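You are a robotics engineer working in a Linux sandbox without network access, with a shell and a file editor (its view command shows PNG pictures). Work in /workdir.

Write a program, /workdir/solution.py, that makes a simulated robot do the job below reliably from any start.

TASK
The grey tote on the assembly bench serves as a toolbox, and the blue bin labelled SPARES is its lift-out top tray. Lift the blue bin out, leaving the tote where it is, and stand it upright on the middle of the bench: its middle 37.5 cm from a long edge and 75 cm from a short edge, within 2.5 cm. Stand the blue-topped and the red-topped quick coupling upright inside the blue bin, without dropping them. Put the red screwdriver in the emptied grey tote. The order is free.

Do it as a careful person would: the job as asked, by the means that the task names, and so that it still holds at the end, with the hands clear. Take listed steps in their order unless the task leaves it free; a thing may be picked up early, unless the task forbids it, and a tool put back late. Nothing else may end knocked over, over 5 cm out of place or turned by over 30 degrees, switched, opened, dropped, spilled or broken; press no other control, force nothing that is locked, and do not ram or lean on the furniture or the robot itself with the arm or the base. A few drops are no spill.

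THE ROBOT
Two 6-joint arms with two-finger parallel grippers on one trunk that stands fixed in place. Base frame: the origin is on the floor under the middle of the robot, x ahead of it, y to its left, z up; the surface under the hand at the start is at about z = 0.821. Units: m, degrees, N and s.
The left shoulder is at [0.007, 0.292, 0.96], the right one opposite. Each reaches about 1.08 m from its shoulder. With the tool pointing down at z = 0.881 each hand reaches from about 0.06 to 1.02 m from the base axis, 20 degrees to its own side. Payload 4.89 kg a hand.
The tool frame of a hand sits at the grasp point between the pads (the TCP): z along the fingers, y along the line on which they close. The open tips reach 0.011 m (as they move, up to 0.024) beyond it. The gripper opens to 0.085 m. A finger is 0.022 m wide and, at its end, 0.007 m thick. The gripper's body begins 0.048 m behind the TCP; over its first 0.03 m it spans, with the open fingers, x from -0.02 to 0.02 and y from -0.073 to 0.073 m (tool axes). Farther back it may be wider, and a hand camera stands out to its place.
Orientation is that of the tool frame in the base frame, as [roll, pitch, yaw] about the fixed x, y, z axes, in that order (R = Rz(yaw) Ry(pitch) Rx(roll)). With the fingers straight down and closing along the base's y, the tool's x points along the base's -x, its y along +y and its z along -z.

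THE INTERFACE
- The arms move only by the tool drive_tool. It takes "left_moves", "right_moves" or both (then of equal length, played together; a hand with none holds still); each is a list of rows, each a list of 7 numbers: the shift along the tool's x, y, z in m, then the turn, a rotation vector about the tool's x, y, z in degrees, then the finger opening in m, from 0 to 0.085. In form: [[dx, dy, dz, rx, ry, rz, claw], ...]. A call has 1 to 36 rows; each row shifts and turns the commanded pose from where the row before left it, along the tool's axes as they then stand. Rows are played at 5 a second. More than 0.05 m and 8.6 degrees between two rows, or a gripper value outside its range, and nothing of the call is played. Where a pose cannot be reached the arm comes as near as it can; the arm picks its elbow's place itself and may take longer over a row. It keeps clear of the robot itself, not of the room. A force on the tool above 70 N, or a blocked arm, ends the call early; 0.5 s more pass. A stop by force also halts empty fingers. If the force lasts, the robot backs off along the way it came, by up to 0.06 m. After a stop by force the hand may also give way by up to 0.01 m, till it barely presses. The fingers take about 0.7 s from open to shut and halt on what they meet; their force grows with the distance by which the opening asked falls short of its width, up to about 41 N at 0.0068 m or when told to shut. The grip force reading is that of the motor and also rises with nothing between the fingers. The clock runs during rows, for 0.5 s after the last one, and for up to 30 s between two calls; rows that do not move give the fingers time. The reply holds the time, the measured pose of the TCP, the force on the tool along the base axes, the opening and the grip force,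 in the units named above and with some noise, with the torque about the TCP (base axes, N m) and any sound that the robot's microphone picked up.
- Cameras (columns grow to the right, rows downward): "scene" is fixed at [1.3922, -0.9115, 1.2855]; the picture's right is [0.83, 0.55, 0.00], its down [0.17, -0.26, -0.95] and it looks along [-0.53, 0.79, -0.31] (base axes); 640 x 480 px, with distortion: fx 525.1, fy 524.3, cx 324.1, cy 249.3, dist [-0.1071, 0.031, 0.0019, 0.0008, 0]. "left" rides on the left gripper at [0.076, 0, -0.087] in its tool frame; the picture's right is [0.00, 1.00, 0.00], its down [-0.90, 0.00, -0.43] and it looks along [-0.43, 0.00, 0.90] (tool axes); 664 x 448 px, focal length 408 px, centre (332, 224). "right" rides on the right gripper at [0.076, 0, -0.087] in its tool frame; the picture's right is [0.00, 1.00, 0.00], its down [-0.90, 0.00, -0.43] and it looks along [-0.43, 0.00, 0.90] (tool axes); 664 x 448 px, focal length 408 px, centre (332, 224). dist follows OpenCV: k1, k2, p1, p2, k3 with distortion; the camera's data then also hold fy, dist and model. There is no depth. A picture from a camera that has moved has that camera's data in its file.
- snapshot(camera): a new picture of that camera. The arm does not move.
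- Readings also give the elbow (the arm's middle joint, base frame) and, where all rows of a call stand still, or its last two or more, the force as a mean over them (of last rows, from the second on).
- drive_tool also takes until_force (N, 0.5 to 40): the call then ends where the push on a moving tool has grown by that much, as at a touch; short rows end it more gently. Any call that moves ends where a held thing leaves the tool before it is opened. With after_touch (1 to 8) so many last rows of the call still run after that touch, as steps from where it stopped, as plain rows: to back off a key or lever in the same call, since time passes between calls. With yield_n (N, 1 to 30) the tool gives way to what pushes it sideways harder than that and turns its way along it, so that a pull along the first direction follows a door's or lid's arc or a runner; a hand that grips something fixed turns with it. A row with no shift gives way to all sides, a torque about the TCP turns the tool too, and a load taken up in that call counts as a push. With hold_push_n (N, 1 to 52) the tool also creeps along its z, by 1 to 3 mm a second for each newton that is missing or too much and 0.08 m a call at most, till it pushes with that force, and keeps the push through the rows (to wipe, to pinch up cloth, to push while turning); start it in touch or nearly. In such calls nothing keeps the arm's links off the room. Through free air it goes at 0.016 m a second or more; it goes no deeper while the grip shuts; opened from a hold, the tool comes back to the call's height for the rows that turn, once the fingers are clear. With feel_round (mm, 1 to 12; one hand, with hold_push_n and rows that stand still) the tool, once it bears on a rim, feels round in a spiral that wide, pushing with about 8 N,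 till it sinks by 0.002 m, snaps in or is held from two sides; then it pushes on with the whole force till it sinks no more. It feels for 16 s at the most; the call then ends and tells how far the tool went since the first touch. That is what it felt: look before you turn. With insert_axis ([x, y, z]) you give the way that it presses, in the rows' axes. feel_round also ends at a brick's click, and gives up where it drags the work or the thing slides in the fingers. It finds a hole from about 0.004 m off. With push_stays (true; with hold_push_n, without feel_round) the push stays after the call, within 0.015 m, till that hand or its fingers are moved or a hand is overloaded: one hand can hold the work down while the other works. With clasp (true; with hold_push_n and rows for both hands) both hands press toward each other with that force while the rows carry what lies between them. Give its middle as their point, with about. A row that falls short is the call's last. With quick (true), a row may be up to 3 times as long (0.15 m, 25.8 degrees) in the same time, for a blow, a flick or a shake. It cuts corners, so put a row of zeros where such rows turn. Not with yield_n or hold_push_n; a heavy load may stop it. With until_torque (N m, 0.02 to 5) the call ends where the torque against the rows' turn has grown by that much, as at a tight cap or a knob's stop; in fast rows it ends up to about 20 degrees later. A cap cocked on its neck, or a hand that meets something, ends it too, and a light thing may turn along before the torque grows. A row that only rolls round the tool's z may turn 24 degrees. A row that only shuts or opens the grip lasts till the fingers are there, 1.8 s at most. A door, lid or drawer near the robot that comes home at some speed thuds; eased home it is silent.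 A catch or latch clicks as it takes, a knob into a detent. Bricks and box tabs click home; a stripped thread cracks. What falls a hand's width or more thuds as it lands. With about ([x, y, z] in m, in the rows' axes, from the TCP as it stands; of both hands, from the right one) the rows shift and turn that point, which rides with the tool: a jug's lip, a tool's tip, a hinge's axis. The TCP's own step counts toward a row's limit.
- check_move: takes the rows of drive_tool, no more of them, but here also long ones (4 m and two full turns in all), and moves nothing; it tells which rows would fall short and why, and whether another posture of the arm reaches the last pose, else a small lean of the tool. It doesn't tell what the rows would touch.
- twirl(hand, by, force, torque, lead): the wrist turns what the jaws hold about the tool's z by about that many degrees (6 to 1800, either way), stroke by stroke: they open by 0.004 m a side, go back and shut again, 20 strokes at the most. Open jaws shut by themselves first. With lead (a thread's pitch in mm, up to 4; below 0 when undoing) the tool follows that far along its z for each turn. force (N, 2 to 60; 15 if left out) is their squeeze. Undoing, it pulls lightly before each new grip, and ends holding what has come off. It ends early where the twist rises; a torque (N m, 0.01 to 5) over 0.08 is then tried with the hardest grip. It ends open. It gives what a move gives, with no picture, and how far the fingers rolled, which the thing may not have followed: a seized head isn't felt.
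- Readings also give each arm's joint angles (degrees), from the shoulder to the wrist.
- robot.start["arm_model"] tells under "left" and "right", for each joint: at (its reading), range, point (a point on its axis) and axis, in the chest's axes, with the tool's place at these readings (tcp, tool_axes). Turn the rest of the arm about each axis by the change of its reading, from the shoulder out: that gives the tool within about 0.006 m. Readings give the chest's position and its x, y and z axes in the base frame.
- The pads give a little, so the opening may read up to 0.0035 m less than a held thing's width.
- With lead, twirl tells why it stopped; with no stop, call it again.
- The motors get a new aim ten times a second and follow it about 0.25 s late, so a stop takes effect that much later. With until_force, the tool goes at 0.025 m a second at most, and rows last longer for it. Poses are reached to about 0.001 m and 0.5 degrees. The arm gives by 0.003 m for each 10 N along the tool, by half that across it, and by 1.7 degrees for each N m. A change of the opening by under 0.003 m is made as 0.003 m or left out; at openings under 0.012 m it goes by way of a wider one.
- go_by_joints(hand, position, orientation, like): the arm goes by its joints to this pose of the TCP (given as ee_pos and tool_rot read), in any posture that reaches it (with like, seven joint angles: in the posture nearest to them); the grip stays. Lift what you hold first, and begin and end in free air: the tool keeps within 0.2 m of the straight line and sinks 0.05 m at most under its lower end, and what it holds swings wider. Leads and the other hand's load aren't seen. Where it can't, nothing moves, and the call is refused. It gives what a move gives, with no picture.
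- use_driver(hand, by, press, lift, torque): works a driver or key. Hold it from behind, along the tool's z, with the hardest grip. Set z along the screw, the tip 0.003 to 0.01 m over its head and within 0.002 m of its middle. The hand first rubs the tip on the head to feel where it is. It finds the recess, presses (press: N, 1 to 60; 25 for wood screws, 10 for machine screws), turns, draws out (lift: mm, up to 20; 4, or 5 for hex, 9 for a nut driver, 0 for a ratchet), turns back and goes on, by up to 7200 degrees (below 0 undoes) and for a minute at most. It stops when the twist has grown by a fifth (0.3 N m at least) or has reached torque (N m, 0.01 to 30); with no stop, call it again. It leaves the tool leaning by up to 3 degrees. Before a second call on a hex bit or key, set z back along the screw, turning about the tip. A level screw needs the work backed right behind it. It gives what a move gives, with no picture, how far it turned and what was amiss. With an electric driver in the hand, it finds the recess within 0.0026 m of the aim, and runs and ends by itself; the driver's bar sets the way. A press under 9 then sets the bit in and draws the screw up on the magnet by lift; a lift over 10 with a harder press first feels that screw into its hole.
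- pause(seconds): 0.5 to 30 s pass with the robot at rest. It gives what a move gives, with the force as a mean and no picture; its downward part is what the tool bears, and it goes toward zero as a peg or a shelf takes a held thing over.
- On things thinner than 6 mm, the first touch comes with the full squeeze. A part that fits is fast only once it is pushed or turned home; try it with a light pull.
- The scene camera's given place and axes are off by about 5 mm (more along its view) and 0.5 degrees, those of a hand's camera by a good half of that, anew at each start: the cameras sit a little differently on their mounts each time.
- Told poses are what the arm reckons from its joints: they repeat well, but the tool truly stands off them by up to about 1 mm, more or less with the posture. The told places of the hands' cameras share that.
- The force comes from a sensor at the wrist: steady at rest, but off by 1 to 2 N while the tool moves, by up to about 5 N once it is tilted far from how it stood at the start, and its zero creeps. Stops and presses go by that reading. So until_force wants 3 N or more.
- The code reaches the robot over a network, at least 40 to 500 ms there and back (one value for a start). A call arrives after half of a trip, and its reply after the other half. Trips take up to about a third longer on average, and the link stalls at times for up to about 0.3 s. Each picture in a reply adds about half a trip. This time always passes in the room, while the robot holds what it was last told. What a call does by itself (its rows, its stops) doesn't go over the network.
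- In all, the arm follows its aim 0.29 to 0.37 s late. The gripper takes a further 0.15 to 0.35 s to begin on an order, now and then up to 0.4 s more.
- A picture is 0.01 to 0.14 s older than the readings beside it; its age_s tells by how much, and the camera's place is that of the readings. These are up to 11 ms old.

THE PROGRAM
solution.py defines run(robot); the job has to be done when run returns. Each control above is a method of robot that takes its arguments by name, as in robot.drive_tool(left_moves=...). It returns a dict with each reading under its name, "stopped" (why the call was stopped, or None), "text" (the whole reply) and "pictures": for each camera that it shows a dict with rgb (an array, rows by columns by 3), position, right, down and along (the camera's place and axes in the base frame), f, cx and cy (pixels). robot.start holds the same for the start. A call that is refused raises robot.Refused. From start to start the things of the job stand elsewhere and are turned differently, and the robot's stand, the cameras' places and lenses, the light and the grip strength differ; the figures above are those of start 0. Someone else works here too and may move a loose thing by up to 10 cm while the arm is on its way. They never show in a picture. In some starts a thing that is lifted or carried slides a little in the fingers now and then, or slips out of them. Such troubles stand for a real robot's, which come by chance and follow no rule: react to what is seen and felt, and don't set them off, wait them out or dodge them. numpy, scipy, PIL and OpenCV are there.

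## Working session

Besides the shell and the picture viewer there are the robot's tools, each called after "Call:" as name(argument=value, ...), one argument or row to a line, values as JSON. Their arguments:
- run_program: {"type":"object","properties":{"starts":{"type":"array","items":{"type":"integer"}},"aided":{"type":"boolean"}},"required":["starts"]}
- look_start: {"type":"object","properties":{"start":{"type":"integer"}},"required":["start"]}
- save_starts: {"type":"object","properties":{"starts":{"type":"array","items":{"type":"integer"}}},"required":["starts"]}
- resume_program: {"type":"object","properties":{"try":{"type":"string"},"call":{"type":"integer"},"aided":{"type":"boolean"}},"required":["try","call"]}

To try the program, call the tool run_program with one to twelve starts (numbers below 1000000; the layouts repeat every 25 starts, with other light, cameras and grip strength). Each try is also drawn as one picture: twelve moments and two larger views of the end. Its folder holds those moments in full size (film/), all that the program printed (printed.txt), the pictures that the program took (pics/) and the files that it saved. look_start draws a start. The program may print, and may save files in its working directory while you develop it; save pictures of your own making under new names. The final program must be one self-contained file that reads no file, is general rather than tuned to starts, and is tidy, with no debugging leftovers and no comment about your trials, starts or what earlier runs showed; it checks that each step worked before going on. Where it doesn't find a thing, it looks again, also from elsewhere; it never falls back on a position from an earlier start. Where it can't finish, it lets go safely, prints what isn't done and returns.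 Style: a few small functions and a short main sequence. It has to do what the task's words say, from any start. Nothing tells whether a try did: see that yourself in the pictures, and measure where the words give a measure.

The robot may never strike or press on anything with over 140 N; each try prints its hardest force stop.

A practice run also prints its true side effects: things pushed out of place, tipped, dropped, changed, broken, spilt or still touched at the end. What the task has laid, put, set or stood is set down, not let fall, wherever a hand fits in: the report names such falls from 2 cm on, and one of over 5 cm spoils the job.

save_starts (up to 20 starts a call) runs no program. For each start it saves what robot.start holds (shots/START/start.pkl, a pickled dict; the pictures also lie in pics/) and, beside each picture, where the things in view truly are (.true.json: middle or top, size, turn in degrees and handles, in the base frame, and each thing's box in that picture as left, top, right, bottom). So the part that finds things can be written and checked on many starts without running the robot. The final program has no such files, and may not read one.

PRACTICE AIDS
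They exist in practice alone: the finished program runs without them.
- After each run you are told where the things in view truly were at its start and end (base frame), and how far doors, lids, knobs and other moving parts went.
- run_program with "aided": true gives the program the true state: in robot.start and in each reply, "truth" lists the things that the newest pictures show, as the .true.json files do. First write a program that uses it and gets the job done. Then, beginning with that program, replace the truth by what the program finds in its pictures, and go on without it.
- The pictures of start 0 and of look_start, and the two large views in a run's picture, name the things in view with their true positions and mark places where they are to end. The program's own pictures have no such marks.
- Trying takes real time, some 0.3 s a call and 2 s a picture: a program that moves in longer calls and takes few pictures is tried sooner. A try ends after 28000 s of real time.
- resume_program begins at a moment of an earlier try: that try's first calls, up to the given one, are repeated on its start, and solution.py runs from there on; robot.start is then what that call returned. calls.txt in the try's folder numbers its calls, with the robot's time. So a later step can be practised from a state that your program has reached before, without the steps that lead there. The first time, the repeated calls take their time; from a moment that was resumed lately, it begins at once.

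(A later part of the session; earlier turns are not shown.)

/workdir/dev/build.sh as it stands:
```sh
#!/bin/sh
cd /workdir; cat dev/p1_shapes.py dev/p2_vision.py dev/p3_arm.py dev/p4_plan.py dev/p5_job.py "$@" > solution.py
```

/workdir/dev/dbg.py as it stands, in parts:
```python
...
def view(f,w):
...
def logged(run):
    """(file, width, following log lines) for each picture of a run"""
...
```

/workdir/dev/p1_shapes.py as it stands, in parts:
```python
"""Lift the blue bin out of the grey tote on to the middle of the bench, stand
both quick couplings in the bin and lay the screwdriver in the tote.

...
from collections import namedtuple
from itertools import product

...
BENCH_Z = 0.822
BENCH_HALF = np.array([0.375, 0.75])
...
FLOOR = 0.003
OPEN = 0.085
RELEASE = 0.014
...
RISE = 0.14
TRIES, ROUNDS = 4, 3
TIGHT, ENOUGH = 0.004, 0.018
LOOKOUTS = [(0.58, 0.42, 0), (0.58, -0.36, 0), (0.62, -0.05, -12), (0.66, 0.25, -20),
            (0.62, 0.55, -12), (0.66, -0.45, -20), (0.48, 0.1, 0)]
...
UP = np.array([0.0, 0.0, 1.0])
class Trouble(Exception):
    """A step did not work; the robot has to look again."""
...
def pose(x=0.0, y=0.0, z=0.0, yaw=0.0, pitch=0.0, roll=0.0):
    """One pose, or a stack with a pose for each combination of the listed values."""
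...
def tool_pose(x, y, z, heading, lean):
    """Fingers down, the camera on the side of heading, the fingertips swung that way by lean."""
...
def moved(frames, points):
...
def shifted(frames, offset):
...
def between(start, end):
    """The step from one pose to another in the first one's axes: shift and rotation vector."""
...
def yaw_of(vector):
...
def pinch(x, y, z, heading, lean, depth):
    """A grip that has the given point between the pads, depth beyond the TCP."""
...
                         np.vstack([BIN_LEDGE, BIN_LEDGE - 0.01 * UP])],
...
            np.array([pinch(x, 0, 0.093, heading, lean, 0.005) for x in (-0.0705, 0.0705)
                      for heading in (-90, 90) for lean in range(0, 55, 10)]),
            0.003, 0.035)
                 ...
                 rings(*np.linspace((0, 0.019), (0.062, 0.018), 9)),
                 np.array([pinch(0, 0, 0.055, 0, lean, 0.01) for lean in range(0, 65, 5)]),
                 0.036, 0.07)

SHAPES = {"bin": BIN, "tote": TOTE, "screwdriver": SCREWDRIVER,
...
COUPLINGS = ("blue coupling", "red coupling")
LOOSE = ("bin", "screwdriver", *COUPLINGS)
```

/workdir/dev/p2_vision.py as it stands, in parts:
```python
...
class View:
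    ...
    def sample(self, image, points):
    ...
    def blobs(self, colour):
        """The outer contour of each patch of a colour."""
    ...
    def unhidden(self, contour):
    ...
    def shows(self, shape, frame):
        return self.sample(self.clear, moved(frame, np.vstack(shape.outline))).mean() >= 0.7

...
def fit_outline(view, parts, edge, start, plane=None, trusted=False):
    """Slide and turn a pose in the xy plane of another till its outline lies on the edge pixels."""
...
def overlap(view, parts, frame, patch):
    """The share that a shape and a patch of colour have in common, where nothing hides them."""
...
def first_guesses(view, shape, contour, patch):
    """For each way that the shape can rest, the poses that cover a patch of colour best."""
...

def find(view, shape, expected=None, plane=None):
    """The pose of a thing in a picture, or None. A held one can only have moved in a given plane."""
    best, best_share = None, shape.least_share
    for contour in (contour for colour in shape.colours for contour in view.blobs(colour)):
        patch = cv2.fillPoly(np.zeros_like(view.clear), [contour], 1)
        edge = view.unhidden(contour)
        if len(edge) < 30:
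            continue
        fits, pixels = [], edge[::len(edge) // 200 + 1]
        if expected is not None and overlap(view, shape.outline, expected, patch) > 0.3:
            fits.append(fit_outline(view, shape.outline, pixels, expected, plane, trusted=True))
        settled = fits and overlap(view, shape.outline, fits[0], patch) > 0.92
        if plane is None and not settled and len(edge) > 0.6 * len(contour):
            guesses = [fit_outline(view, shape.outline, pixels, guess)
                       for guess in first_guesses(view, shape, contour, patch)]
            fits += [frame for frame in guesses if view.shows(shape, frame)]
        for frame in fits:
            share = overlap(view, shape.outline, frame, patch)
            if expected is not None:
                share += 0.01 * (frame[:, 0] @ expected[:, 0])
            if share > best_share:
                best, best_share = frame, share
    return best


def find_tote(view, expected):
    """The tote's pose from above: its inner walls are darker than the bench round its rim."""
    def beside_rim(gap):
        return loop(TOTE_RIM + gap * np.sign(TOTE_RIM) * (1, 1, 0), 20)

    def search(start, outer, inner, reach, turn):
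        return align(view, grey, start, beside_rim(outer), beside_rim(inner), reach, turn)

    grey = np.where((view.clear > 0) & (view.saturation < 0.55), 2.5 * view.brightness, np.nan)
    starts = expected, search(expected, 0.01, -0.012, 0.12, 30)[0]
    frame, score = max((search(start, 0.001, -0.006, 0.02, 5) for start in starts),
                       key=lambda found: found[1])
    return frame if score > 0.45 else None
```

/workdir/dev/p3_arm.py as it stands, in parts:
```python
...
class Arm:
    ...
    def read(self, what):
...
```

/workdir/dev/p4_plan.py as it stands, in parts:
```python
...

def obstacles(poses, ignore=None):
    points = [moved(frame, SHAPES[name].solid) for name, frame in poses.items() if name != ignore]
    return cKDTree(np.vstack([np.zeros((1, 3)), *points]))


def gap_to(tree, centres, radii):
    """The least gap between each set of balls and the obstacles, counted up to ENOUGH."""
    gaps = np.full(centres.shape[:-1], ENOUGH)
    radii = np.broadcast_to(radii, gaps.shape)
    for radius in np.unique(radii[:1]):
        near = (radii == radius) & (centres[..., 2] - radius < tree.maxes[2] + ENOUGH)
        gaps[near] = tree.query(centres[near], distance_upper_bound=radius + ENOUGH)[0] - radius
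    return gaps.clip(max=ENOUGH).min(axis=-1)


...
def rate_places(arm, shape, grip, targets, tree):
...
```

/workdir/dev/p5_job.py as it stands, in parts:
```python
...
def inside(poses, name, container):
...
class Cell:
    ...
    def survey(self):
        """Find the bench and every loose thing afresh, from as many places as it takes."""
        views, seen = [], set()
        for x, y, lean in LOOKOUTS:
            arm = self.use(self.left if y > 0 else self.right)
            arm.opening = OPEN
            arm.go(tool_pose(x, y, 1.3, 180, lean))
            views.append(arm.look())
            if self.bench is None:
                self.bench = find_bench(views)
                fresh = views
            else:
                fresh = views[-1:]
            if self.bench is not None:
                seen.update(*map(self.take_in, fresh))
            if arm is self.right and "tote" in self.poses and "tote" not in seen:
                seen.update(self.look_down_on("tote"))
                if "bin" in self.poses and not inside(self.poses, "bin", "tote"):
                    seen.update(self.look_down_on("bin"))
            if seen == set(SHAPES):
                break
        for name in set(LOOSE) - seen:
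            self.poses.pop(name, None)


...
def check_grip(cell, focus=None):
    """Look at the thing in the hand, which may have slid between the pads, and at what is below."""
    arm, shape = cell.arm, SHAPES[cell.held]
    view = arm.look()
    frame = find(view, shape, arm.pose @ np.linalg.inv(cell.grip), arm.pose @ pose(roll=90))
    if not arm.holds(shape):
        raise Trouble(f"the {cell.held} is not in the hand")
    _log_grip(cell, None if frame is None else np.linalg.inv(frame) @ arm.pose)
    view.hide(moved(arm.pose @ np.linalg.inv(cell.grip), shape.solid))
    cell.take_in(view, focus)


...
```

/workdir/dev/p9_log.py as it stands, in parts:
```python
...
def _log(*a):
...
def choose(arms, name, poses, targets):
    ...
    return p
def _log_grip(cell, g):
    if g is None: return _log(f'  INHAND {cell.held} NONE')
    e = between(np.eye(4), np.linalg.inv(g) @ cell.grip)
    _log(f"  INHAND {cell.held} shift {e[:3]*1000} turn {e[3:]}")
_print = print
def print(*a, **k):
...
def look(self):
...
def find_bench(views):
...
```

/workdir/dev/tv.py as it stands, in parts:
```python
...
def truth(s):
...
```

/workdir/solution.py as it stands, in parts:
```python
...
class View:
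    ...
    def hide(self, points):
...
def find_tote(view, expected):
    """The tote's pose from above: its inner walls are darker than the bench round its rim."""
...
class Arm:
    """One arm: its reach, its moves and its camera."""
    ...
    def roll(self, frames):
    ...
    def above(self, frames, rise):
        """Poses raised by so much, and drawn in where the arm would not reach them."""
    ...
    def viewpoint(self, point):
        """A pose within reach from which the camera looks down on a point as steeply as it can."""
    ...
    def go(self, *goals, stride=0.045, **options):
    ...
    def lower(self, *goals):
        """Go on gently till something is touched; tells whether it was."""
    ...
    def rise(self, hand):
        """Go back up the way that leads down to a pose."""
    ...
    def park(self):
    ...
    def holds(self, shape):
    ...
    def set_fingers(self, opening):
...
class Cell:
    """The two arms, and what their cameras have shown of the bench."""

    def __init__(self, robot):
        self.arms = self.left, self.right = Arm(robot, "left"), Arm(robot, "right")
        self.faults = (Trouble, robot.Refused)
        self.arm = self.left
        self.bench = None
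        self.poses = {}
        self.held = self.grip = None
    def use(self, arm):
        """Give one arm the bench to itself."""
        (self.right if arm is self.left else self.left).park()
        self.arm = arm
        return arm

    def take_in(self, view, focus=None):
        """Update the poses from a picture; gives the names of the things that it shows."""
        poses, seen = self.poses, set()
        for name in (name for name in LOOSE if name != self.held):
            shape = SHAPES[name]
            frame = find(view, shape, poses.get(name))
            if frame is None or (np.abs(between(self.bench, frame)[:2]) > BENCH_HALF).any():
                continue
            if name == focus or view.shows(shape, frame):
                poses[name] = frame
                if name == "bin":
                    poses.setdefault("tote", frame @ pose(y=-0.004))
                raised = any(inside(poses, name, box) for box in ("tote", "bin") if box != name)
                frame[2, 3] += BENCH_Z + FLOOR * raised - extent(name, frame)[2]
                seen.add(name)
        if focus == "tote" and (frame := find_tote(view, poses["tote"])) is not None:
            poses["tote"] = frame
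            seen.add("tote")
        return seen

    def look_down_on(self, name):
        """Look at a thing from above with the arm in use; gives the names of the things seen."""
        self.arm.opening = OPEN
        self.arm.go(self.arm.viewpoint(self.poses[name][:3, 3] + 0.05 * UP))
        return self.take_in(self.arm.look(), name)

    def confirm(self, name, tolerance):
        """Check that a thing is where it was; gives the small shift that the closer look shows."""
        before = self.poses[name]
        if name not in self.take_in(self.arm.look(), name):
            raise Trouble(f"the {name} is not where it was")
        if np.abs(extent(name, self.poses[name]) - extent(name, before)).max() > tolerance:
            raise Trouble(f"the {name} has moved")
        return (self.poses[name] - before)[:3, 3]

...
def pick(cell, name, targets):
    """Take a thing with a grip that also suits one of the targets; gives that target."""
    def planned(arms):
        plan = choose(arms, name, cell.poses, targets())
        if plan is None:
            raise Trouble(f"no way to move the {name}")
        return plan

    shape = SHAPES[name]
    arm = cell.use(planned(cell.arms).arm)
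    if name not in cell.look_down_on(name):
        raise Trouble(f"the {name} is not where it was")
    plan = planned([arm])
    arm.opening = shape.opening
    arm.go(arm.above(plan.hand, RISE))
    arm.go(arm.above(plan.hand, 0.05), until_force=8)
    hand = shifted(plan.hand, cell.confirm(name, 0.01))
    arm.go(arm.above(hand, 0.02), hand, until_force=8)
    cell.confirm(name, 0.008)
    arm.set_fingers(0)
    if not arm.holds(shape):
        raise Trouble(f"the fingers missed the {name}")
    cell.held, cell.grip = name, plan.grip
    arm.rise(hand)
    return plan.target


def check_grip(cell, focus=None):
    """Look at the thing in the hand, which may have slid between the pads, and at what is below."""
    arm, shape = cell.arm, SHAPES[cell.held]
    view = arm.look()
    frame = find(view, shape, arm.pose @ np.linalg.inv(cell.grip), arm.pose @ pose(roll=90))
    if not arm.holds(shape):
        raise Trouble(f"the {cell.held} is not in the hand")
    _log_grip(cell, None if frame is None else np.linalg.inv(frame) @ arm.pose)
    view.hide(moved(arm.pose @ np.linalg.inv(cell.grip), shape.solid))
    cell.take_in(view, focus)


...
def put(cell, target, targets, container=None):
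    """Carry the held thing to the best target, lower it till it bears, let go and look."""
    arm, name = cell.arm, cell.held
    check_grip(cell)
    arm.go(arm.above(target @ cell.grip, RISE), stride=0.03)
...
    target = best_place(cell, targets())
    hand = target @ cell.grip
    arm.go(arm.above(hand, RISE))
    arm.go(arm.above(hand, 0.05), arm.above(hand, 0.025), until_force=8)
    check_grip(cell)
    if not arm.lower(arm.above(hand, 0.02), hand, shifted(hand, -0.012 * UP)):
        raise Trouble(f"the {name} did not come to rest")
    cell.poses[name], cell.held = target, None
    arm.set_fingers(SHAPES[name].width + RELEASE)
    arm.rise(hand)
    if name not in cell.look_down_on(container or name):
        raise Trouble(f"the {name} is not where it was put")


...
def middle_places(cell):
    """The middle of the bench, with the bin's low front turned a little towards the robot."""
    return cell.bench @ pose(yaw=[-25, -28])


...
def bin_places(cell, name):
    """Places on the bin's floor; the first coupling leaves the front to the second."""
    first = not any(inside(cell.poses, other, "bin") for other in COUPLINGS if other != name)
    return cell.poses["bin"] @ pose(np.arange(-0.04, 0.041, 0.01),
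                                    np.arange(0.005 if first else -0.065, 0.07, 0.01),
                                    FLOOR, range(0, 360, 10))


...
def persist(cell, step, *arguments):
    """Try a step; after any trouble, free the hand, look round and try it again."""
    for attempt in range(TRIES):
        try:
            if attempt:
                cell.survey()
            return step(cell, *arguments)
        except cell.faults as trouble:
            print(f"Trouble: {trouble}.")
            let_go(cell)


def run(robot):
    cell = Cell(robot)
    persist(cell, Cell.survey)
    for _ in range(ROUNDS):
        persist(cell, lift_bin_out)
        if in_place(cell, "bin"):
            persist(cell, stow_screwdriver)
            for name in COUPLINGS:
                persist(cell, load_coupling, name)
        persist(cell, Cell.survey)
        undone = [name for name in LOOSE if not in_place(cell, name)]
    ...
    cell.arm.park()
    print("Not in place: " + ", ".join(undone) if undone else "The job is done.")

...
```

View /workdir/pics/a.png

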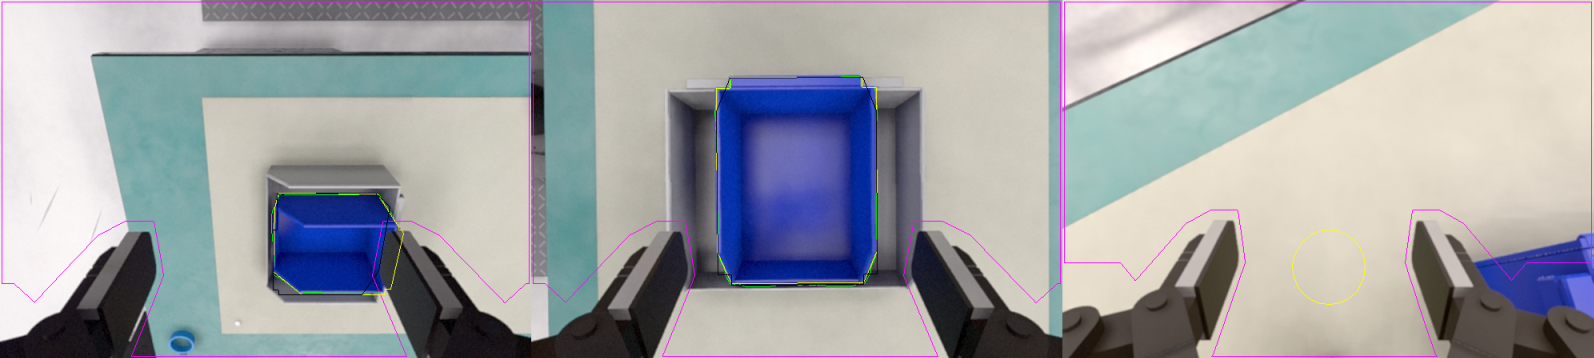

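```bash
cd /workdir && python3 - <<'E'
s=open('dev/p2_vision.py').read()
a=s.index("def find(view"); b=s.index("def find_tote")
s=s[:a]+'''def match(view, shape, contour, expected):
    """How well a shape can cover one patch of colour, and in which pose."""
    patch = cv2.fillPoly(np.zeros_like(view.clear), [contour], 1)
    edge = view.unhidden(contour)
    if len(edge) < 30:
        return 0, None
    fits, pixels = [], edge[::len(edge) // 200 + 1]
    tracked = expected is not None and overlap(view, shape.outline, expected, patch) > 0.3
    if tracked:
        fits.append(fit_outline(view, shape.outline, pixels, expected, trusted=True))
    if len(edge) > 0.6 * len(contour):
        fits += [fit_outline(view, shape.outline, pixels, guess)
                 for guess in first_guesses(view, shape, contour, patch)]
    if not fits:
        return 0, None
    shares = [overlap(view, shape.outline, frame, patch) for frame in fits]
    shares[0] += 0.02 * tracked
    best = int(np.argmax(shares))
    if tracked and best == 0 or view.shows(shape, fits[best]):
        return shares[best], fits[best]
    return 0, None


def find(view, shape, expected=None):
    """The pose of a thing in a picture, or None."""
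    matches = [match(view, shape, contour, expected)
               for colour in shape.colours for contour in view.blobs(colour)]
    return max([(shape.least_share, None), *matches], key=lambda found: found[0])[1]


'''+s[b:]
s=s.replace("return self.sample(self.clear, moved(frame, np.vstack(shape.outline))).mean() >= 0.7","return self.sample(self.clear, moved(frame, shape.solid)).mean() >= 0.7")
open('dev/p2_vision.py','w').write(s)
s=open('dev/p1_shapes.py').read()
s=s.replace("(0.58, -0.36, 0)","(0.58, -0.31, 0)")
open('dev/p1_shapes.py','w').write(s)
s=open('dev/p5_job.py').read()
s=s.replace('''        views, seen = [], set()
        for x, y''','''        views, seen = [], set()
        if inside(self.poses, "bin", "tote"):
            del self.poses["tote"]
        for x, y''')
s=s.replace('''    frame = find(view, shape, arm.pose @ np.linalg.inv(cell.grip), arm.pose @ pose(roll=90))
''','')
s=s.replace('''    _log_grip(cell, None if frame is None else np.linalg.inv(frame) @ arm.pose)
''','''    _log_grip(cell, view)
''')
open('dev/p5_job.py','w').write(s)
s=open('dev/p9_log.py').read()
a=s.index("def _log_grip"); b=s.index("_print = print")
s=s[:a]+'''def _log_grip(cell, view):
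    shape, arm = SHAPES[cell.held], cell.arm
    e = arm.pose @ np.linalg.inv(cell.grip); best = (0, None, 0)
    for c in (c for col in shape.colours for c in view.blobs(col)):
        patch = cv2.fillPoly(np.zeros_like(view.clear), [c], 1); edge = view.unhidden(c); o = overlap(view, shape.outline, e, patch)
        if o > .2 and len(edge) > 30:
            f = fit_outline(view, shape.outline, edge[::len(edge) // 200 + 1], e, arm.pose @ pose(roll=90), True)
            best = max(best, (overlap(view, shape.outline, f, patch), f, o), key=lambda b: b[0])
    if best[1] is None: return _log(f'  INHAND {cell.held} NONE')
    d = between(np.eye(4), np.linalg.inv(arm.pose) @ best[1] @ cell.grip)
    _log(f"  INHAND {cell.held} iou {best[2]:.2f}>{best[0]:.2f} shift {d[[0,2]]*1000} turn {d[4]:.1f} torque {np.array(arm.read('ft_torque'))*100}")
'''+s[b:]
open('dev/p9_log.py','w').write(s)
E
dev/build.sh dev/p9_log.py
cat > dev/t20.py <<'E'
from dbg import *
for run in sorted(glob.glob('runs/01[012]_start*')):
    s=int(run.split('start')[-1])%25; T=tv.truth(s); e=pose(*T['bin']['centre'][:2],.822); o=[]
    f,w,t=logged(run)[1]; v=view(f,w)
    for ex in (None,e@pose(yaw=180)):
        g=find(v,BIN,ex); o.append(None if g is None else f'{(g-e)[:2,3]*1000} {yaw_of(g[:,0]):.0f} shows {v.sample(v.clear, moved(g, BIN.solid)).mean():.2f}')
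    print(s,o)
E
python3 dev/t20.py --offline
for s in 7 8 10 11 12 13 14; do echo "== $s"; grep "INHAND" runs/012_start$s/log.txt | sed 's/INHAND//; s/shift//; s/turn//; s/ coupling//; s/screwdriver/sd/; s/-0\. /0 /g; s/ 0\. / 0 /g' | tr -s ' ' | tr '\n' ';'; echo; done
```

```text
0 ['[ 9.8 -3.3] -1 shows 1.00', '[ 9.8 -3.3] -1 shows 1.00']
1 ['[2.9 0.2] 0 shows 1.00', '[2.9 0.2] 0 shows 1.00']
2 ['[5.2 1.1] -0 shows 0.82', '[5.2 1.1] -0 shows 0.82']
3 ['[ 6.6 -1.1] -0 shows 1.00', '[ 6.6 -1.1] -0 shows 1.00']
4 ['[ 2.8 -1.2] -0 shows 0.92', '[ 2.8 -1.2] -0 shows 0.92']
5 ['[5.8 3.4] 0 shows 0.81', '[5.8 3.4] 0 shows 0.81']
6 ['[ 6.6 -1.2] 0 shows 1.00', '[ 6.6 -1.2] 0 shows 1.00']
10 ['[ 6.  -1.9] 0 shows 0.94', '[ 6.  -1.9] 0 shows 0.94']
11 ['[3.5 2.7] 0 shows 0.85', '[3.5 2.7] 0 shows 0.85']
12 ['[ 4.  -1.3] -0 shows 1.00', '[ 4.  -1.3] -0 shows 1.00']
13 ['[6.3 0.1] -0 shows 1.00', '[6.3 0.1] -0 shows 1.00']
14 ['[ 1.4 -1.5] 0 shows 1.00', '[ 1.4 -1.5] 0 shows 1.00']
7 ['[ 3.6 -2.2] 1 shows 0.84', '[ 3.6 -2.2] 1 shows 0.84']
8 ['[6.1 0.3] 0 shows 0.83', '[6.1 0.3] 0 shows 0.83']
9 ['[-0.1 -2. ] 1 shows 0.89', '[-0.1 -2. ] 1 shows 0.89']
== 7
 bin [-3.9 0 8.9] [ 0 -3.5 0 ]; bin [-4.2 0 9.6] [ 0 -3.6 0 ]; bin [-5.1 0 11.1] [0 -4.6 0 ]; sd [-0.7 0 4.1] [0 -1.8 0 ]; sd [-1.2 0 6.8] [ 0 -3. -0.]; sd [-1. 0 6.3] [ 0 -3.3 0 ]; blue [ 0.7 0 0.3] [0 0 -0.]; blue [ 1.8 0 -0.1] [0 0.2 0 ]; blue [-6. 0 5.6] [0 -1.8 0 ]; red [-3.5 0 3.4] [ 0 -1.5 0 ]; red [-4.9 0 4.5] [0 -2.2 0 ]; red [-5. 0 5.] [0 -2.3 0 ];
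== 8
 bin [-3. 0 0.] [ 0 -2. 0.]; bin [-2.3 0 0 ] [0 -1.5 0 ]; bin [-2.6 0 0 ] [ 0 -1.7 0 ]; sd [ 0.1 0 1.2] [0 -0.4 0 ]; sd [ 0 0 1.] [0 0.3 0 ]; sd [-0.1 0 1.2] [ 0 0.2 0 ]; blue [ 0.1 0 0 ] [ 0 -0.3 0 ]; blue [-6.3 0 6.3] [ 0 -1.8 0 ]; blue [ 1.7 0 -3.5] [0 0.5 0 ]; red [-2.8 0 3.6] [ 0 -1.7 0 ]; red [-3. 0 3.7] [0 -2. 0.]; red [-3.2 0 3.5] [0 -2. 0.];
== 10
 bin [-0.7 0 1.2] [ 0 0 -0.]; bin [-1.2 0 2. ] [ 0 -0.3 0 ]; bin [-2.3 0 3.8] [0 -1.2 0 ]; sd [-0.1 0 1.8] [0 -0.2 0 ]; sd [0.3 0 1.6] [0 0 -0.]; sd [0.6 0 1.1] [0 -0.4 0 ]; blue [-0.2 0 0.8] [0. 0.1 0 ]; blue [ 0.3 0 1. ] [0. 0.2 0 ]; blue [-5.6 0 5. ] [0 -1.8 0 ]; red [ 0.4 0 0 ] [0 0.2 0 ]; red [-1.3 0 2.1] [0 -0.5 0 ]; red [-5.7 0 5.8] [ 0 -2.1 0 ];
== 11
 bin [ 0.5 0 -0.8] [ 0 0.7 0 ]; bin [ 1.2 0 -2.2] [0 1.4 0 ]; bin [ 1.6 0 -2.9] [0 1.6 0 ]; sd [-0.7 0 2.1] [ 0 -0.4 0 ]; sd [-0.1 0 1.5] [0 -0.2 0 ]; sd [ 0.3 0 1.3] [0 -0.3 0 ]; blue [-3.4 0 5. ] [0 -1.7 0 ]; blue [0 0 2.5] [0 -0.1 0 ]; blue [-5.6 0 6.5] [ 0 -2.6 0 ]; red [ 1.2 0 0.1] [ 0 0.1 0 ]; red [ 1.5 0 -0.4] [0 0.1 0 ]; red [ 1.3 0 -0.4] [0 0.1 0 ];
== 12
 bin [-5.8 0 8.5] [0 -4.3 0 ]; bin [-5.5 0 8.2] [ 0 -4.1 0 ]; bin [-5.7 0 8.3] [0 -4.2 0 ]; sd [-1.1 0 5.6] [0 -2.4 0 ]; sd [-0.6 0 6.4] [ 0 -2.4 0 ]; sd [-0.1 0 6.7] [0 -2.6 0 ]; blue [ 0.7 0 0.6] [0. 0 0.]; blue [-0.4 0 1.8] [0 0 0.]; blue [ 1.5 0 -1.7] [0 0.5 0 ]; red [ 0.6 0 -1.6] [0 0.3 0 ]; red [-2. 0 0.6] [ 0 -0.6 0 ]; red [-6. 0 5.3] [ 0 -2.1 0 ];
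== 13
 bin [-2.3 0 5.6] [ 0 -2.3 0 ]; bin [-2.3 0 5.5] [0 -2.3 0 ]; bin [-2.3 0 5.6] [0 -2.2 0 ]; sd [-0.3 0 0.6] [ 0 0.3 0 ]; sd [-0.5 0 1.6] [ 0 -0.3 0 ]; sd [-0.6 0 0.9] [ 0 -0.4 0 ]; blue [-2.1 0 1.9] [0 -0.2 0 ]; blue NONE; blue [-5.8 0 3.7] [ 0 -1.2 0 ]; red [-0.5 0 0.4] [ 0 0.2 0 ]; red [-5.7 0 3.6] [0 -2. 0.]; red [-6.1 0 3.6] [ 0 -2.1 0 ];
== 14
 bin [-1.6 0 4.1] [0 -1.8 0 ]; bin [-1.5 0 3.9] [ 0 -1.7 0 ]; bin [-1.7 0 4.2] [0 -1.8 0 ]; sd [-0.4 0 0.6] [0 2.6 0 ]; sd [-1. 0 2.5] [0 1.9 0 ]; sd [ 0.1 0 0.3] [0 3. 0.]; blue [-0.6 0 1.6] [0 -0.3 0 ]; blue [-1. 0 1.8] [0 0 0.]; blue [ 0.4 0 -1.8] [0 0.3 0 ]; red [-0.3 0 0.3] [ 0 -1.1 0 ]; red [-0.9 0 1.4] [0 -1.7 0 ]; red [-1. 0 1.1] [ 0 -1.6 0 ];
```

```bash
cd /workdir && python3 - <<'E'
s=open('dev/p1_shapes.py').read()
s=s.replace('''                 np.array([pinch(0, 0, 0.055, 0, lean, 0.01) for lean in range(0, 65, 5)]),
                 0.036, 0.07)''','''                 np.array([pinch(0, 0, 0.055, 0, lean, 0.01 if abs(lean) < 50 else 0.012)
                           for lean in (*range(0, 50, 5), 55, 65, 75, -55)]),
                 0.036, 0.07, rests=[pose(), pose(z=0.018, pitch=90)])''')
open('dev/p1_shapes.py','w').write(s)

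s=open('dev/p4_plan.py').read()
a=s.index("def obstacles"); b=s.index("def gap_to")
s=s[:a]+'''def covered(name, frame, points, margin):
    """Which of the points lie within a thing's footprint."""
    local = moved(np.linalg.inv(frame), points)[..., :2]
    return (np.abs(local) < SHAPES[name].solid[:, :2].max(axis=0) + margin).all(axis=-1)


def surface(poses, name):
    return moved(poses[name], SHAPES[name].solid)


def inside(poses, name, container):
    return (name != container and name in poses and container in poses
            and covered(container, poses[container], surface(poses, name), 0.008).all())


def obstacles(poses, name):
    """The surfaces of all things but one and its contents."""
    others = [surface(poses, other) for other in poses
              if other != name and not inside(poses, other, name)]
    return cKDTree(np.vstack([np.zeros((1, 3)), *others]))


'''+s[b:]
open('dev/p4_plan.py','w').write(s)
E
cat > dev/p5_job.py <<'E'
# What the robot knows

class Cell:
    """The two arms, and what their cameras have shown of the bench."""

    def __init__(self, robot):
        self.arms = self.left, self.right = Arm(robot, "left"), Arm(robot, "right")
        self.faults = (Trouble, robot.Refused)
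        self.arm = self.left
        self.bench = None
        self.poses = {}
        self.held = self.grip = None

    def use(self, arm):
        """Give one arm the bench to itself."""
        (self.right if arm is self.left else self.left).park()
        self.arm = arm
        return arm

    def take_in(self, view, focus=None):
        """Update the poses from a picture; gives the names of the things that it shows."""
        poses, seen = self.poses, set()
        for name in (name for name in LOOSE if name != self.held):
            frame = find(view, SHAPES[name], poses.get(name))
            if frame is None or (np.abs(between(self.bench, frame)[:2]) > BENCH_HALF).any():
                continue
            if name == focus or view.shows(SHAPES[name], frame):
                poses[name] = frame
                if name == "bin":
                    poses.setdefault("tote", frame @ pose(y=-0.004))
                raised = inside(poses, name, "tote") or inside(poses, name, "bin")
                frame[2, 3] += BENCH_Z + FLOOR * raised - surface(poses, name)[:, 2].min()
                seen.add(name)
        if focus == "tote" and (frame := find_tote(view, poses["tote"])) is not None:
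            poses["tote"] = frame
            seen.add("tote")
        return seen

    def look_down_on(self, name):
        """Look at a thing from above with the arm in use; gives the names of the things seen."""
        self.arm.opening = OPEN
        self.arm.go(self.arm.viewpoint(self.poses[name][:3, 3] + 0.05 * UP))
        return self.take_in(self.arm.look(), name)

    def locate(self, name, arm):
        self.use(arm)
        if name not in self.look_down_on(name):
            raise Trouble(f"the {name} is not where it was")

    def confirm(self, name, tolerance):
        """Check that a thing is where it was; gives the small shift that the closer look shows."""
        before = surface(self.poses, name)
        if name not in self.take_in(self.arm.look(), name):
            raise Trouble(f"the {name} is not where it was")
        after = surface(self.poses, name)
        if cKDTree(before).query(after)[0].max() > tolerance:
            raise Trouble(f"the {name} has moved")
        return after.mean(axis=0) - before.mean(axis=0)

    def survey(self):
        """Find the bench and every thing afresh, from as many places as it takes."""
        views, seen = [], set()
        if inside(self.poses, "bin", "tote"):
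            del self.poses["tote"]
        for x, y, lean in LOOKOUTS:
            arm = self.use(self.left if y > 0 else self.right)
            arm.opening = OPEN
            arm.go(tool_pose(x, y, 1.3, 180, lean))
            views.append(arm.look())
            fresh = views if self.bench is None else views[-1:]
            if self.bench is None:
                self.bench = find_bench(views)
            if self.bench is not None:
                seen.update(*map(self.take_in, fresh))
            if arm is self.right and "tote" in self.poses and "tote" not in seen:
                seen.update(self.look_down_on("tote"))
                if "bin" in self.poses and not inside(self.poses, "bin", "tote"):
                    seen.update(self.look_down_on("bin"))
            if seen == set(SHAPES):
                break
        for name in set(LOOSE) - seen:
            self.poses.pop(name, None)


# Places

def middle_places(cell):
    """The middle of the bench, with the bin's low front turned a little towards the robot."""
    return cell.bench @ pose(yaw=[-25, -28])


def spare_places(cell, name):
    """Free places on the near side of the bench, where both arms can reach."""
    places = cell.bench @ pose([-0.24, -0.2], np.arange(-0.15, 0.4, 0.05), 0, range(0, 360, 15))
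    taken = obstacles(cell.poses, name).data
    if name != "bin":
        taken = np.vstack([taken, *moved(middle_places(cell), BIN.solid)])
    places = places[[not covered(name, place, taken, 0.035).any() for place in places]]
    return places[np.argsort(np.abs(places[:, 1, 3]), kind="stable")][:150]


def tote_places(cell):
    return cell.poses["tote"] @ pose(0, [-0.01, 0.01], FLOOR, [0, 180, 15, 195, -15, 165])


def bin_places(cell, name):
    """Places on the bin's floor; the first coupling leaves the front to the second."""
    first = not any(inside(cell.poses, other, "bin") for other in COUPLINGS if other != name)
    return cell.poses["bin"] @ pose(np.arange(-0.04, 0.041, 0.01),
                                    np.arange(0.005 if first else -0.065, 0.07, 0.01),
                                    FLOOR, range(0, 360, 10))


def in_place(cell, name):
    if name not in cell.poses:
        return False
    if name == "bin":
        return np.linalg.norm((cell.poses[name] - cell.bench)[:2, 3]) < 0.015
    if name == "screwdriver":
        return inside(cell.poses, name, "tote") and not inside(cell.poses, "bin", "tote")
    return inside(cell.poses, name, "bin") and cell.poses[name][2, 2] > 0.9


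def in_the_way(cell, name):
    """Whether a thing stands where the bin is to go, or could not be taken once the bin is there."""
    if name not in cell.poses or inside(cell.poses, name, "bin"):
        return False
    middles = middle_places(cell)
    later = {**cell.poses, "bin": middles[0]}
    return (covered("bin", middles, surface(later, name), 0.012).any()
            or choose(cell.arms, name, later, spare_places(cell, name)) is None)


# Picking and placing

def pick(cell, name, plan):
    """Come down on a thing, checking its place on the way, grip it and lift it."""
    arm, shape = cell.arm, SHAPES[name]
    arm.opening = shape.opening
    arm.go(arm.above(plan.hand, RISE))
    arm.go(arm.above(plan.hand, 0.05), until_force=8)
    hand = shifted(plan.hand, cell.confirm(name, 0.012))
    arm.go(arm.above(hand, 0.02), hand, until_force=8)
    cell.confirm(name, 0.01)
    arm.set_fingers(0)
    if not arm.holds(shape):
        raise Trouble(f"the fingers missed the {name}")
    cell.held, cell.grip = name, plan.grip
    arm.rise(hand)


def check_grip(cell, focus=None):
    """Check that the thing is still in the hand, and look at what is below it."""
    arm, shape = cell.arm, SHAPES[cell.held]
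    view = arm.look()
    if not arm.holds(shape):
        raise Trouble(f"the {cell.held} is not in the hand")
    _log_grip(cell, view)
    view.hide(moved(arm.pose @ np.linalg.inv(cell.grip), shape.solid))
    cell.take_in(view, focus)


def best_place(cell, places):
    arm, name = cell.arm, cell.held
    scores = rate_places(arm, SHAPES[name], cell.grip, places, obstacles(cell.poses, name))
    scores -= 1e-5 * np.abs(arm.roll(places @ cell.grip) - arm.roll(arm.pose))
    if not (scores > -np.inf).any():
        raise Trouble(f"there is no room for the {name}")
    return places[scores.argmax()]


def put(cell, target, targets):
    """Carry the held thing to the best target, lower it till it bears and let go."""
    arm, name = cell.arm, cell.held
    check_grip(cell)
    arm.go(arm.above(target @ cell.grip, RISE), stride=0.03)
    check_grip(cell, "bin")
    target = best_place(cell, targets())
    hand = target @ cell.grip
    arm.go(arm.above(hand, RISE))
    arm.go(arm.above(hand, 0.05), arm.above(hand, 0.025), until_force=8)
    check_grip(cell)
    if not arm.lower(arm.above(hand, 0.02), hand, shifted(hand, -0.012 * UP)):
        raise Trouble(f"the {name} did not come to rest")
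    cell.poses[name], cell.held = target, None
    arm.set_fingers(SHAPES[name].width + RELEASE)
    arm.rise(hand)


def move(cell, name, targets, least_score=-np.inf):
    """Move a thing to one of the targets, unless no way is good enough; tells whether it did."""
    arm = min(cell.arms, key=lambda arm: np.linalg.norm(arm.base - cell.poses[name][:3, 3]))
    cell.locate(name, arm)
    plan = choose(cell.arms, name, cell.poses, targets())
    if plan is not None and plan.arm is not arm:
        cell.locate(name, plan.arm)
        plan = choose([plan.arm], name, cell.poses, targets())
    if plan is None or plan.score < least_score:
        return False
    pick(cell, name, plan)
    put(cell, plan.target, targets)
    cell.locate(name, plan.arm)
    return True


def set_aside(cell, name):
    if not move(cell, name, lambda: spare_places(cell, name)):
        raise Trouble(f"there is no way to move the {name}")


def bring(cell, name, targets):
    """Move a thing to its place, with a change of grip on the way where it needs one."""
    if not move(cell, name, targets, GOOD_SCORE):
        set_aside(cell, name)
        move(cell, name, targets)
    if not in_place(cell, name):
        raise Trouble(f"the {name} is not in its place")


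def let_go(cell):
    """Set down what the arm in use may hold, and bring it clear of everything."""
    arm, name = cell.arm, cell.held
    if name and arm.holds(SHAPES[name]):
        try:
            arm.rise(arm.pose)
            put(cell, best_place(cell, spare_places(cell, name)), lambda: spare_places(cell, name))
        except cell.faults:
            if cell.held and arm.holds(SHAPES[name]):
                arm.lower(shifted(arm.pose, (BENCH_Z + 0.02 - arm.pose[2, 3]) * UP))
    cell.held = None
    if arm.opening == 0:
        arm.set_fingers(min(OPEN, arm.read("width") + RELEASE))
    if arm.pose[2, 3] < BENCH_Z + 0.2:
        arm.rise(arm.pose)


# The job

def needs(cell, *names):
    for name in names:
        if name not in cell.poses:
            raise Trouble(f"the {name} is nowhere to be seen")


def lift_bin_out(cell):
    needs(cell, "bin")
    if not in_place(cell, "bin"):
        for name in ("screwdriver", *COUPLINGS):
            if in_the_way(cell, name):
                set_aside(cell, name)
        bring(cell, "bin", lambda: middle_places(cell))


def stow_screwdriver(cell):
    needs(cell, "screwdriver", "tote")
    if not in_place(cell, "screwdriver"):
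        cell.locate("tote", cell.right)
        bring(cell, "screwdriver", lambda: tote_places(cell))


def load_coupling(cell, name):
    needs(cell, name, "bin")
    if not in_place(cell, name):
        bring(cell, name, lambda: bin_places(cell, name))


def persist(cell, step, *arguments):
    """Try a step; after any trouble, free the hand, look round and try it again."""
    for attempt in range(TRIES):
        try:
            if attempt:
                cell.survey()
            return step(cell, *arguments)
        except cell.faults as trouble:
            print(f"Trouble: {trouble}.")
            with suppress(*cell.faults):
                let_go(cell)


def run(robot):
    cell = Cell(robot)
    persist(cell, Cell.survey)
    for _ in range(ROUNDS):
        persist(cell, lift_bin_out)
        if in_place(cell, "bin"):
            persist(cell, stow_screwdriver)
            for name in COUPLINGS:
                persist(cell, load_coupling, name)
        persist(cell, Cell.survey)
        undone = [name for name in LOOSE if not in_place(cell, name)]
        if not undone:
            break
    with suppress(*cell.faults):
        cell.arm.park()
    print("Not in place: " + ", ".join(undone) if undone else "The job is done.")
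E
sed -i 's/^from itertools import product/from contextlib import suppress\nfrom itertools import product/; s/^TIGHT, ENOUGH = 0.004, 0.018/TIGHT, ENOUGH, GOOD_SCORE = 0.004, 0.018, 0.012/' dev/p1_shapes.py
dev/build.sh dev/p9_log.py
cat > dev/t21.py <<'E'
from dbg import *
# mat extents
for run in sorted(glob.glob('runs/012_start*'))[:5]:
    s=int(run.split('start')[-1])%25; T=tv.truth(s); b=np.array(T['bench']['top'][:2]); f,w,t=logged(run)[1]; v=view(f,w)
    xs=np.arange(-.37,-.15,.002); P=np.c_[b[0]+xs,np.full(len(xs),-.45),np.full(len(xs),.822)]
    teal=((v.hue-135)%360<70)&(v.saturation>.16); k=v.sample(teal,P); print(s,'mat near edge',xs[k].max().round(3))
E
python3 dev/t21.py --offline; python3 -c "
import ast;ast.parse(open('/workdir/solution.py').read())"
```

```text
10 mat near edge -0.304
11 mat near edge -0.31
12 mat near edge -0.306
13 mat near edge -0.308
14 mat near edge -0.308
```

```bash
cd /workdir; ls; ls dev; cat dev/build.sh; wc -l dev/p*.py solution.py; cat dev/p1_shapes.py
```

```text
dev
pics
runs
shots
solution.py
start0
build.sh
dbg.py
explore1.py
explore2.py
explore3.py
mont.py
motion.py
p1_shapes.py
p2_vision.py
p3_arm.py
p4_plan.py
p5_job.py
p9_log.py
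pic.py
study.py
t1.py
t10.py
t11.py
t12.py
t13.py
t14.py
t15.py
t16.py
t17.py
t18.py
t19.py
t2.py
t20.py
t21.py
t3.py
t4.py
t5.py
t6.py
t7.py
t8.py
t9.py
tv.py
#!/bin/sh
cd /workdir; cat dev/p1_shapes.py dev/p2_vision.py dev/p3_arm.py dev/p4_plan.py dev/p5_job.py "$@" > solution.py
  187 dev/p1_shapes.py
  197 dev/p2_vision.py
  140 dev/p3_arm.py
   93 dev/p4_plan.py
  295 dev/p5_job.py
   54 dev/p9_log.py
   12 dev/pic.py
  966 solution.py
 1944 total
"""Lift the blue bin out of the grey tote on to the middle of the bench, stand
both quick couplings in the bin and lay the screwdriver in the tote.

Lengths are in metres, angles in degrees, poses are 4 x 4 matrices in the base frame.
"""
from collections import namedtuple
from contextlib import suppress
from itertools import product

import cv2
import numpy as np
from scipy.optimize import least_squares
from scipy.spatial import ConvexHull, cKDTree
from scipy.spatial.transform import Rotation

BENCH_Z = 0.822
BENCH_HALF = np.array([0.375, 0.75])
TEAL_HALF_WIDTH = 0.372
FLOOR = 0.003
OPEN = 0.085
RELEASE = 0.014
MAX_STRETCH = 0.809
MAX_ROLL = 170
RISE = 0.14
TRIES, ROUNDS = 4, 3
TIGHT, ENOUGH, GOOD_SCORE = 0.004, 0.018, 0.012
LOOKOUTS = [(0.58, 0.42, 0), (0.58, -0.31, 0), (0.62, -0.05, -12), (0.66, 0.25, -20),
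            (0.62, 0.55, -12), (0.66, -0.45, -20), (0.48, 0.1, 0)]
# Colours: lowest hue, highest hue, least saturation.
TEAL = (135, 205, 0.16)
BIN_BLUES = [(222, 262, 0.5), (215, 262, 0.4)]
CAP_BLUES = [(200, hue, 0.42) for hue in (222, 226, 230, 234)]
REDS = [(-25, 20, 0.42), (-25, 20, 0.6)]
UP = np.array([0.0, 0.0, 1.0])


class Trouble(Exception):
    """A step did not work; the robot has to look again."""


# Geometry

def pose(x=0.0, y=0.0, z=0.0, yaw=0.0, pitch=0.0, roll=0.0):
    """One pose, or a stack with a pose for each combination of the listed values."""
    values = np.meshgrid(x, y, z, roll, pitch, yaw, indexing="ij")
    values = np.reshape(values, (6, -1)).T
    frames = np.tile(np.eye(4), (len(values), 1, 1))
    frames[:, :3, 3] = values[:, :3]
    frames[:, :3, :3] = Rotation.from_euler("xyz", values[:, 3:], degrees=True).as_matrix()
    return frames if len(frames) > 1 else frames[0]


def tool_pose(x, y, z, heading, lean):
    """Fingers down, the camera on the side of heading, the fingertips swung that way by lean."""
    return pose(x, y, z, heading, -np.asarray(lean), 180)


def moved(frames, points):
    return points @ np.swapaxes(frames[..., :3, :3], -1, -2) + frames[..., None, :3, 3]


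def shifted(frames, offset):
    frames = frames.copy()
    frames[..., :3, 3] += offset
    return frames


def between(start, end):
    """The step from one pose to another in the first one's axes: shift and rotation vector."""
    step = np.linalg.inv(start) @ end
    return np.r_[step[:3, 3], Rotation.from_matrix(step[:3, :3]).as_rotvec(degrees=True)]


def yaw_of(vector):
    return np.degrees(np.arctan2(vector[1], vector[0]))


def unit(vectors):
    return vectors / np.linalg.norm(vectors, axis=-1, keepdims=True)


# Shapes

def loop(corners, per_side):
    """Points along the sides of a polygon."""
    return np.linspace(corners, np.roll(corners, 1, axis=0), per_side).reshape(-1, 3)


def rings(*profile):
    """Points on a body of revolution about z, from (z, radius) pairs."""
    angle = np.linspace(0, 2 * np.pi, 24, endpoint=False)
    return np.vstack([np.c_[r * np.cos(angle), r * np.sin(angle), np.full(24, z)]
                      for z, r in profile])


def hopper_rim(half_width, half_length, lip, height):
    """The corners of an open-fronted bin's rim; its low front faces -y."""
    side = np.array([(half_width, -half_length, lip), (half_width, 0.05 - half_length, height),
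                     (half_width, half_length - 0.01, height)])
    return np.vstack([side, side[::-1] * (-1, 1, 1)])


def hopper_foot(rim):
    return np.c_[rim[:, 0], np.maximum(rim[:, 1], -rim[:, 1].max()), np.zeros(len(rim))]


def hopper_walls(rim, ledge):
    walls = np.linspace(loop(hopper_foot(rim), 50), loop(rim, 50), 24).reshape(-1, 3)
    return np.vstack([walls, loop(ledge, 40)])


def finger_balls(opening):
    """One finger and its links as balls (x, y, z, radius) in the tool frame."""
    pad = opening / 2
    tip = np.sqrt(0.057 ** 2 - (pad - 0.0055) ** 2) - 0.0325
    joint, knuckle = (pad + 0.0255, tip - 0.047), (0.061, -0.073)
    links = [((pad + 0.0035, tip - 0.0035), (pad + 0.0035, tip - 0.035), 0.0075, 0.004),
             ((pad + 0.009, tip - 0.012), (pad + 0.012, tip - 0.045), 0.005, 0.005),
             (joint, knuckle, 0.008, 0.0065), (joint, (0.013, -0.073), 0.013, 0.0065)]
    return np.array([(x, y, z, radius) for start, end, half, radius in links
                     for y, z in np.linspace(start, end, 4) for x in (-half, half)])


def hand_balls(opening):
    """The fingers, the gripper's body, the box on its back and its camera as balls."""
    finger = finger_balls(opening)
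    box = list(product((-0.047, -0.036), (-0.008, 0.008), (-0.087, -0.107), [0.008]))
    body = [(0, -0.02, -0.068, 0.02), (0, 0.02, -0.068, 0.02), (0, 0, -0.115, 0.043),
            (0, 0, -0.16, 0.043), (0, 0, -0.24, 0.06), (0.081, 0, -0.097, 0.021)]
    return np.vstack([finger, finger * (1, -1, 1, 1), box, body])


def pinch(x, y, z, heading, lean, depth):
    """A grip that has the given point between the pads, depth beyond the TCP."""
    return tool_pose(x, y, z, heading, lean) @ pose(z=-depth)


def pinch_low(x, heading, lean):
    """A grip on something that lies along x, with the fingertips just clear of the bench."""
    height = 0.003 + 0.011 * (np.cos(np.radians(lean)) + abs(np.sin(np.radians(lean))))
    return pinch(x, 0, height, heading, lean, 0.013)


# outline: the convex parts that have its colour; solid: points on its surface;
# grips: tool poses in its own frame; width: between the pads; opening: of the fingers round it;
# rests: the ways in which it can rest on a level.
Shape = namedtuple("Shape", "colours outline solid grips width opening least_share rests",
                   defaults=[0.76, [pose()]])

BIN_RIM = hopper_rim(0.074, 0.1055, 0.053, 0.115)
BIN_LEDGE = np.array([(0.061, 0.095, 0.115), (0.061, 0.1055, 0.115),
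                      (-0.061, 0.1055, 0.115), (-0.061, 0.095, 0.115)])
BIN = Shape(BIN_BLUES, [np.vstack([BIN_RIM, hopper_foot(BIN_RIM)]),
                         np.vstack([BIN_LEDGE, BIN_LEDGE - 0.01 * UP])],
            hopper_walls(BIN_RIM * (0.955, 1, 1), BIN_LEDGE),
            np.array([pinch(x, 0, 0.093, heading, lean, 0.005) for x in (-0.0705, 0.0705)
                      for heading in (-90, 90) for lean in range(0, 55, 10)]),
            0.003, 0.035)

TOTE_RIM = hopper_rim(0.13, 0.1155, 0.042, 0.09)
TOTE = Shape(None, [], hopper_walls(TOTE_RIM * (0.985, 1, 1), BIN_LEDGE * (1.8, 1.1, 0.78)),
             None, None, None)

ALONG_X = pose(z=0.014, pitch=90)
SCREWDRIVER = Shape(REDS,
                    [moved(ALONG_X, rings(*part)) for part in (
                        [(-0.1, 0.007), (-0.096, 0.012), (-0.078, 0.015), (-0.04, 0.0145),
                         (-0.02, 0.011)], [(-0.02, 0.011), (-0.005, 0.015), (0, 0.006)],
                        [(0, 0.0035), (0.085, 0.0035)])],
                    moved(ALONG_X, rings(*np.linspace((-0.101, 0.014), (0, 0.014), 14),
                                         *np.linspace((0, 0.003), (0.101, 0.003), 14))),
                    np.array([pinch_low(-0.05, heading, lean) for heading in (0, 180)
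                              for lean in range(-20, 50, 10)]), 0.031, 0.06, 0.62)

COUPLING = Shape(None, [rings((0.04, 0.018), (0.062, 0.018))],
                 rings(*np.linspace((0, 0.019), (0.062, 0.018), 9)),
                 np.array([pinch(0, 0, 0.055, 0, lean, 0.01 if abs(lean) < 50 else 0.012)
                           for lean in (*range(0, 50, 5), 55, 65, 75, -55)]),
                 0.036, 0.07, rests=[pose(), pose(z=0.018, pitch=90)])

SHAPES = {"bin": BIN, "tote": TOTE, "screwdriver": SCREWDRIVER,
          "blue coupling": COUPLING._replace(colours=CAP_BLUES),
          "red coupling": COUPLING._replace(colours=REDS)}
COUPLINGS = ("blue coupling", "red coupling")
LOOSE = ("bin", "screwdriver", *COUPLINGS)
```

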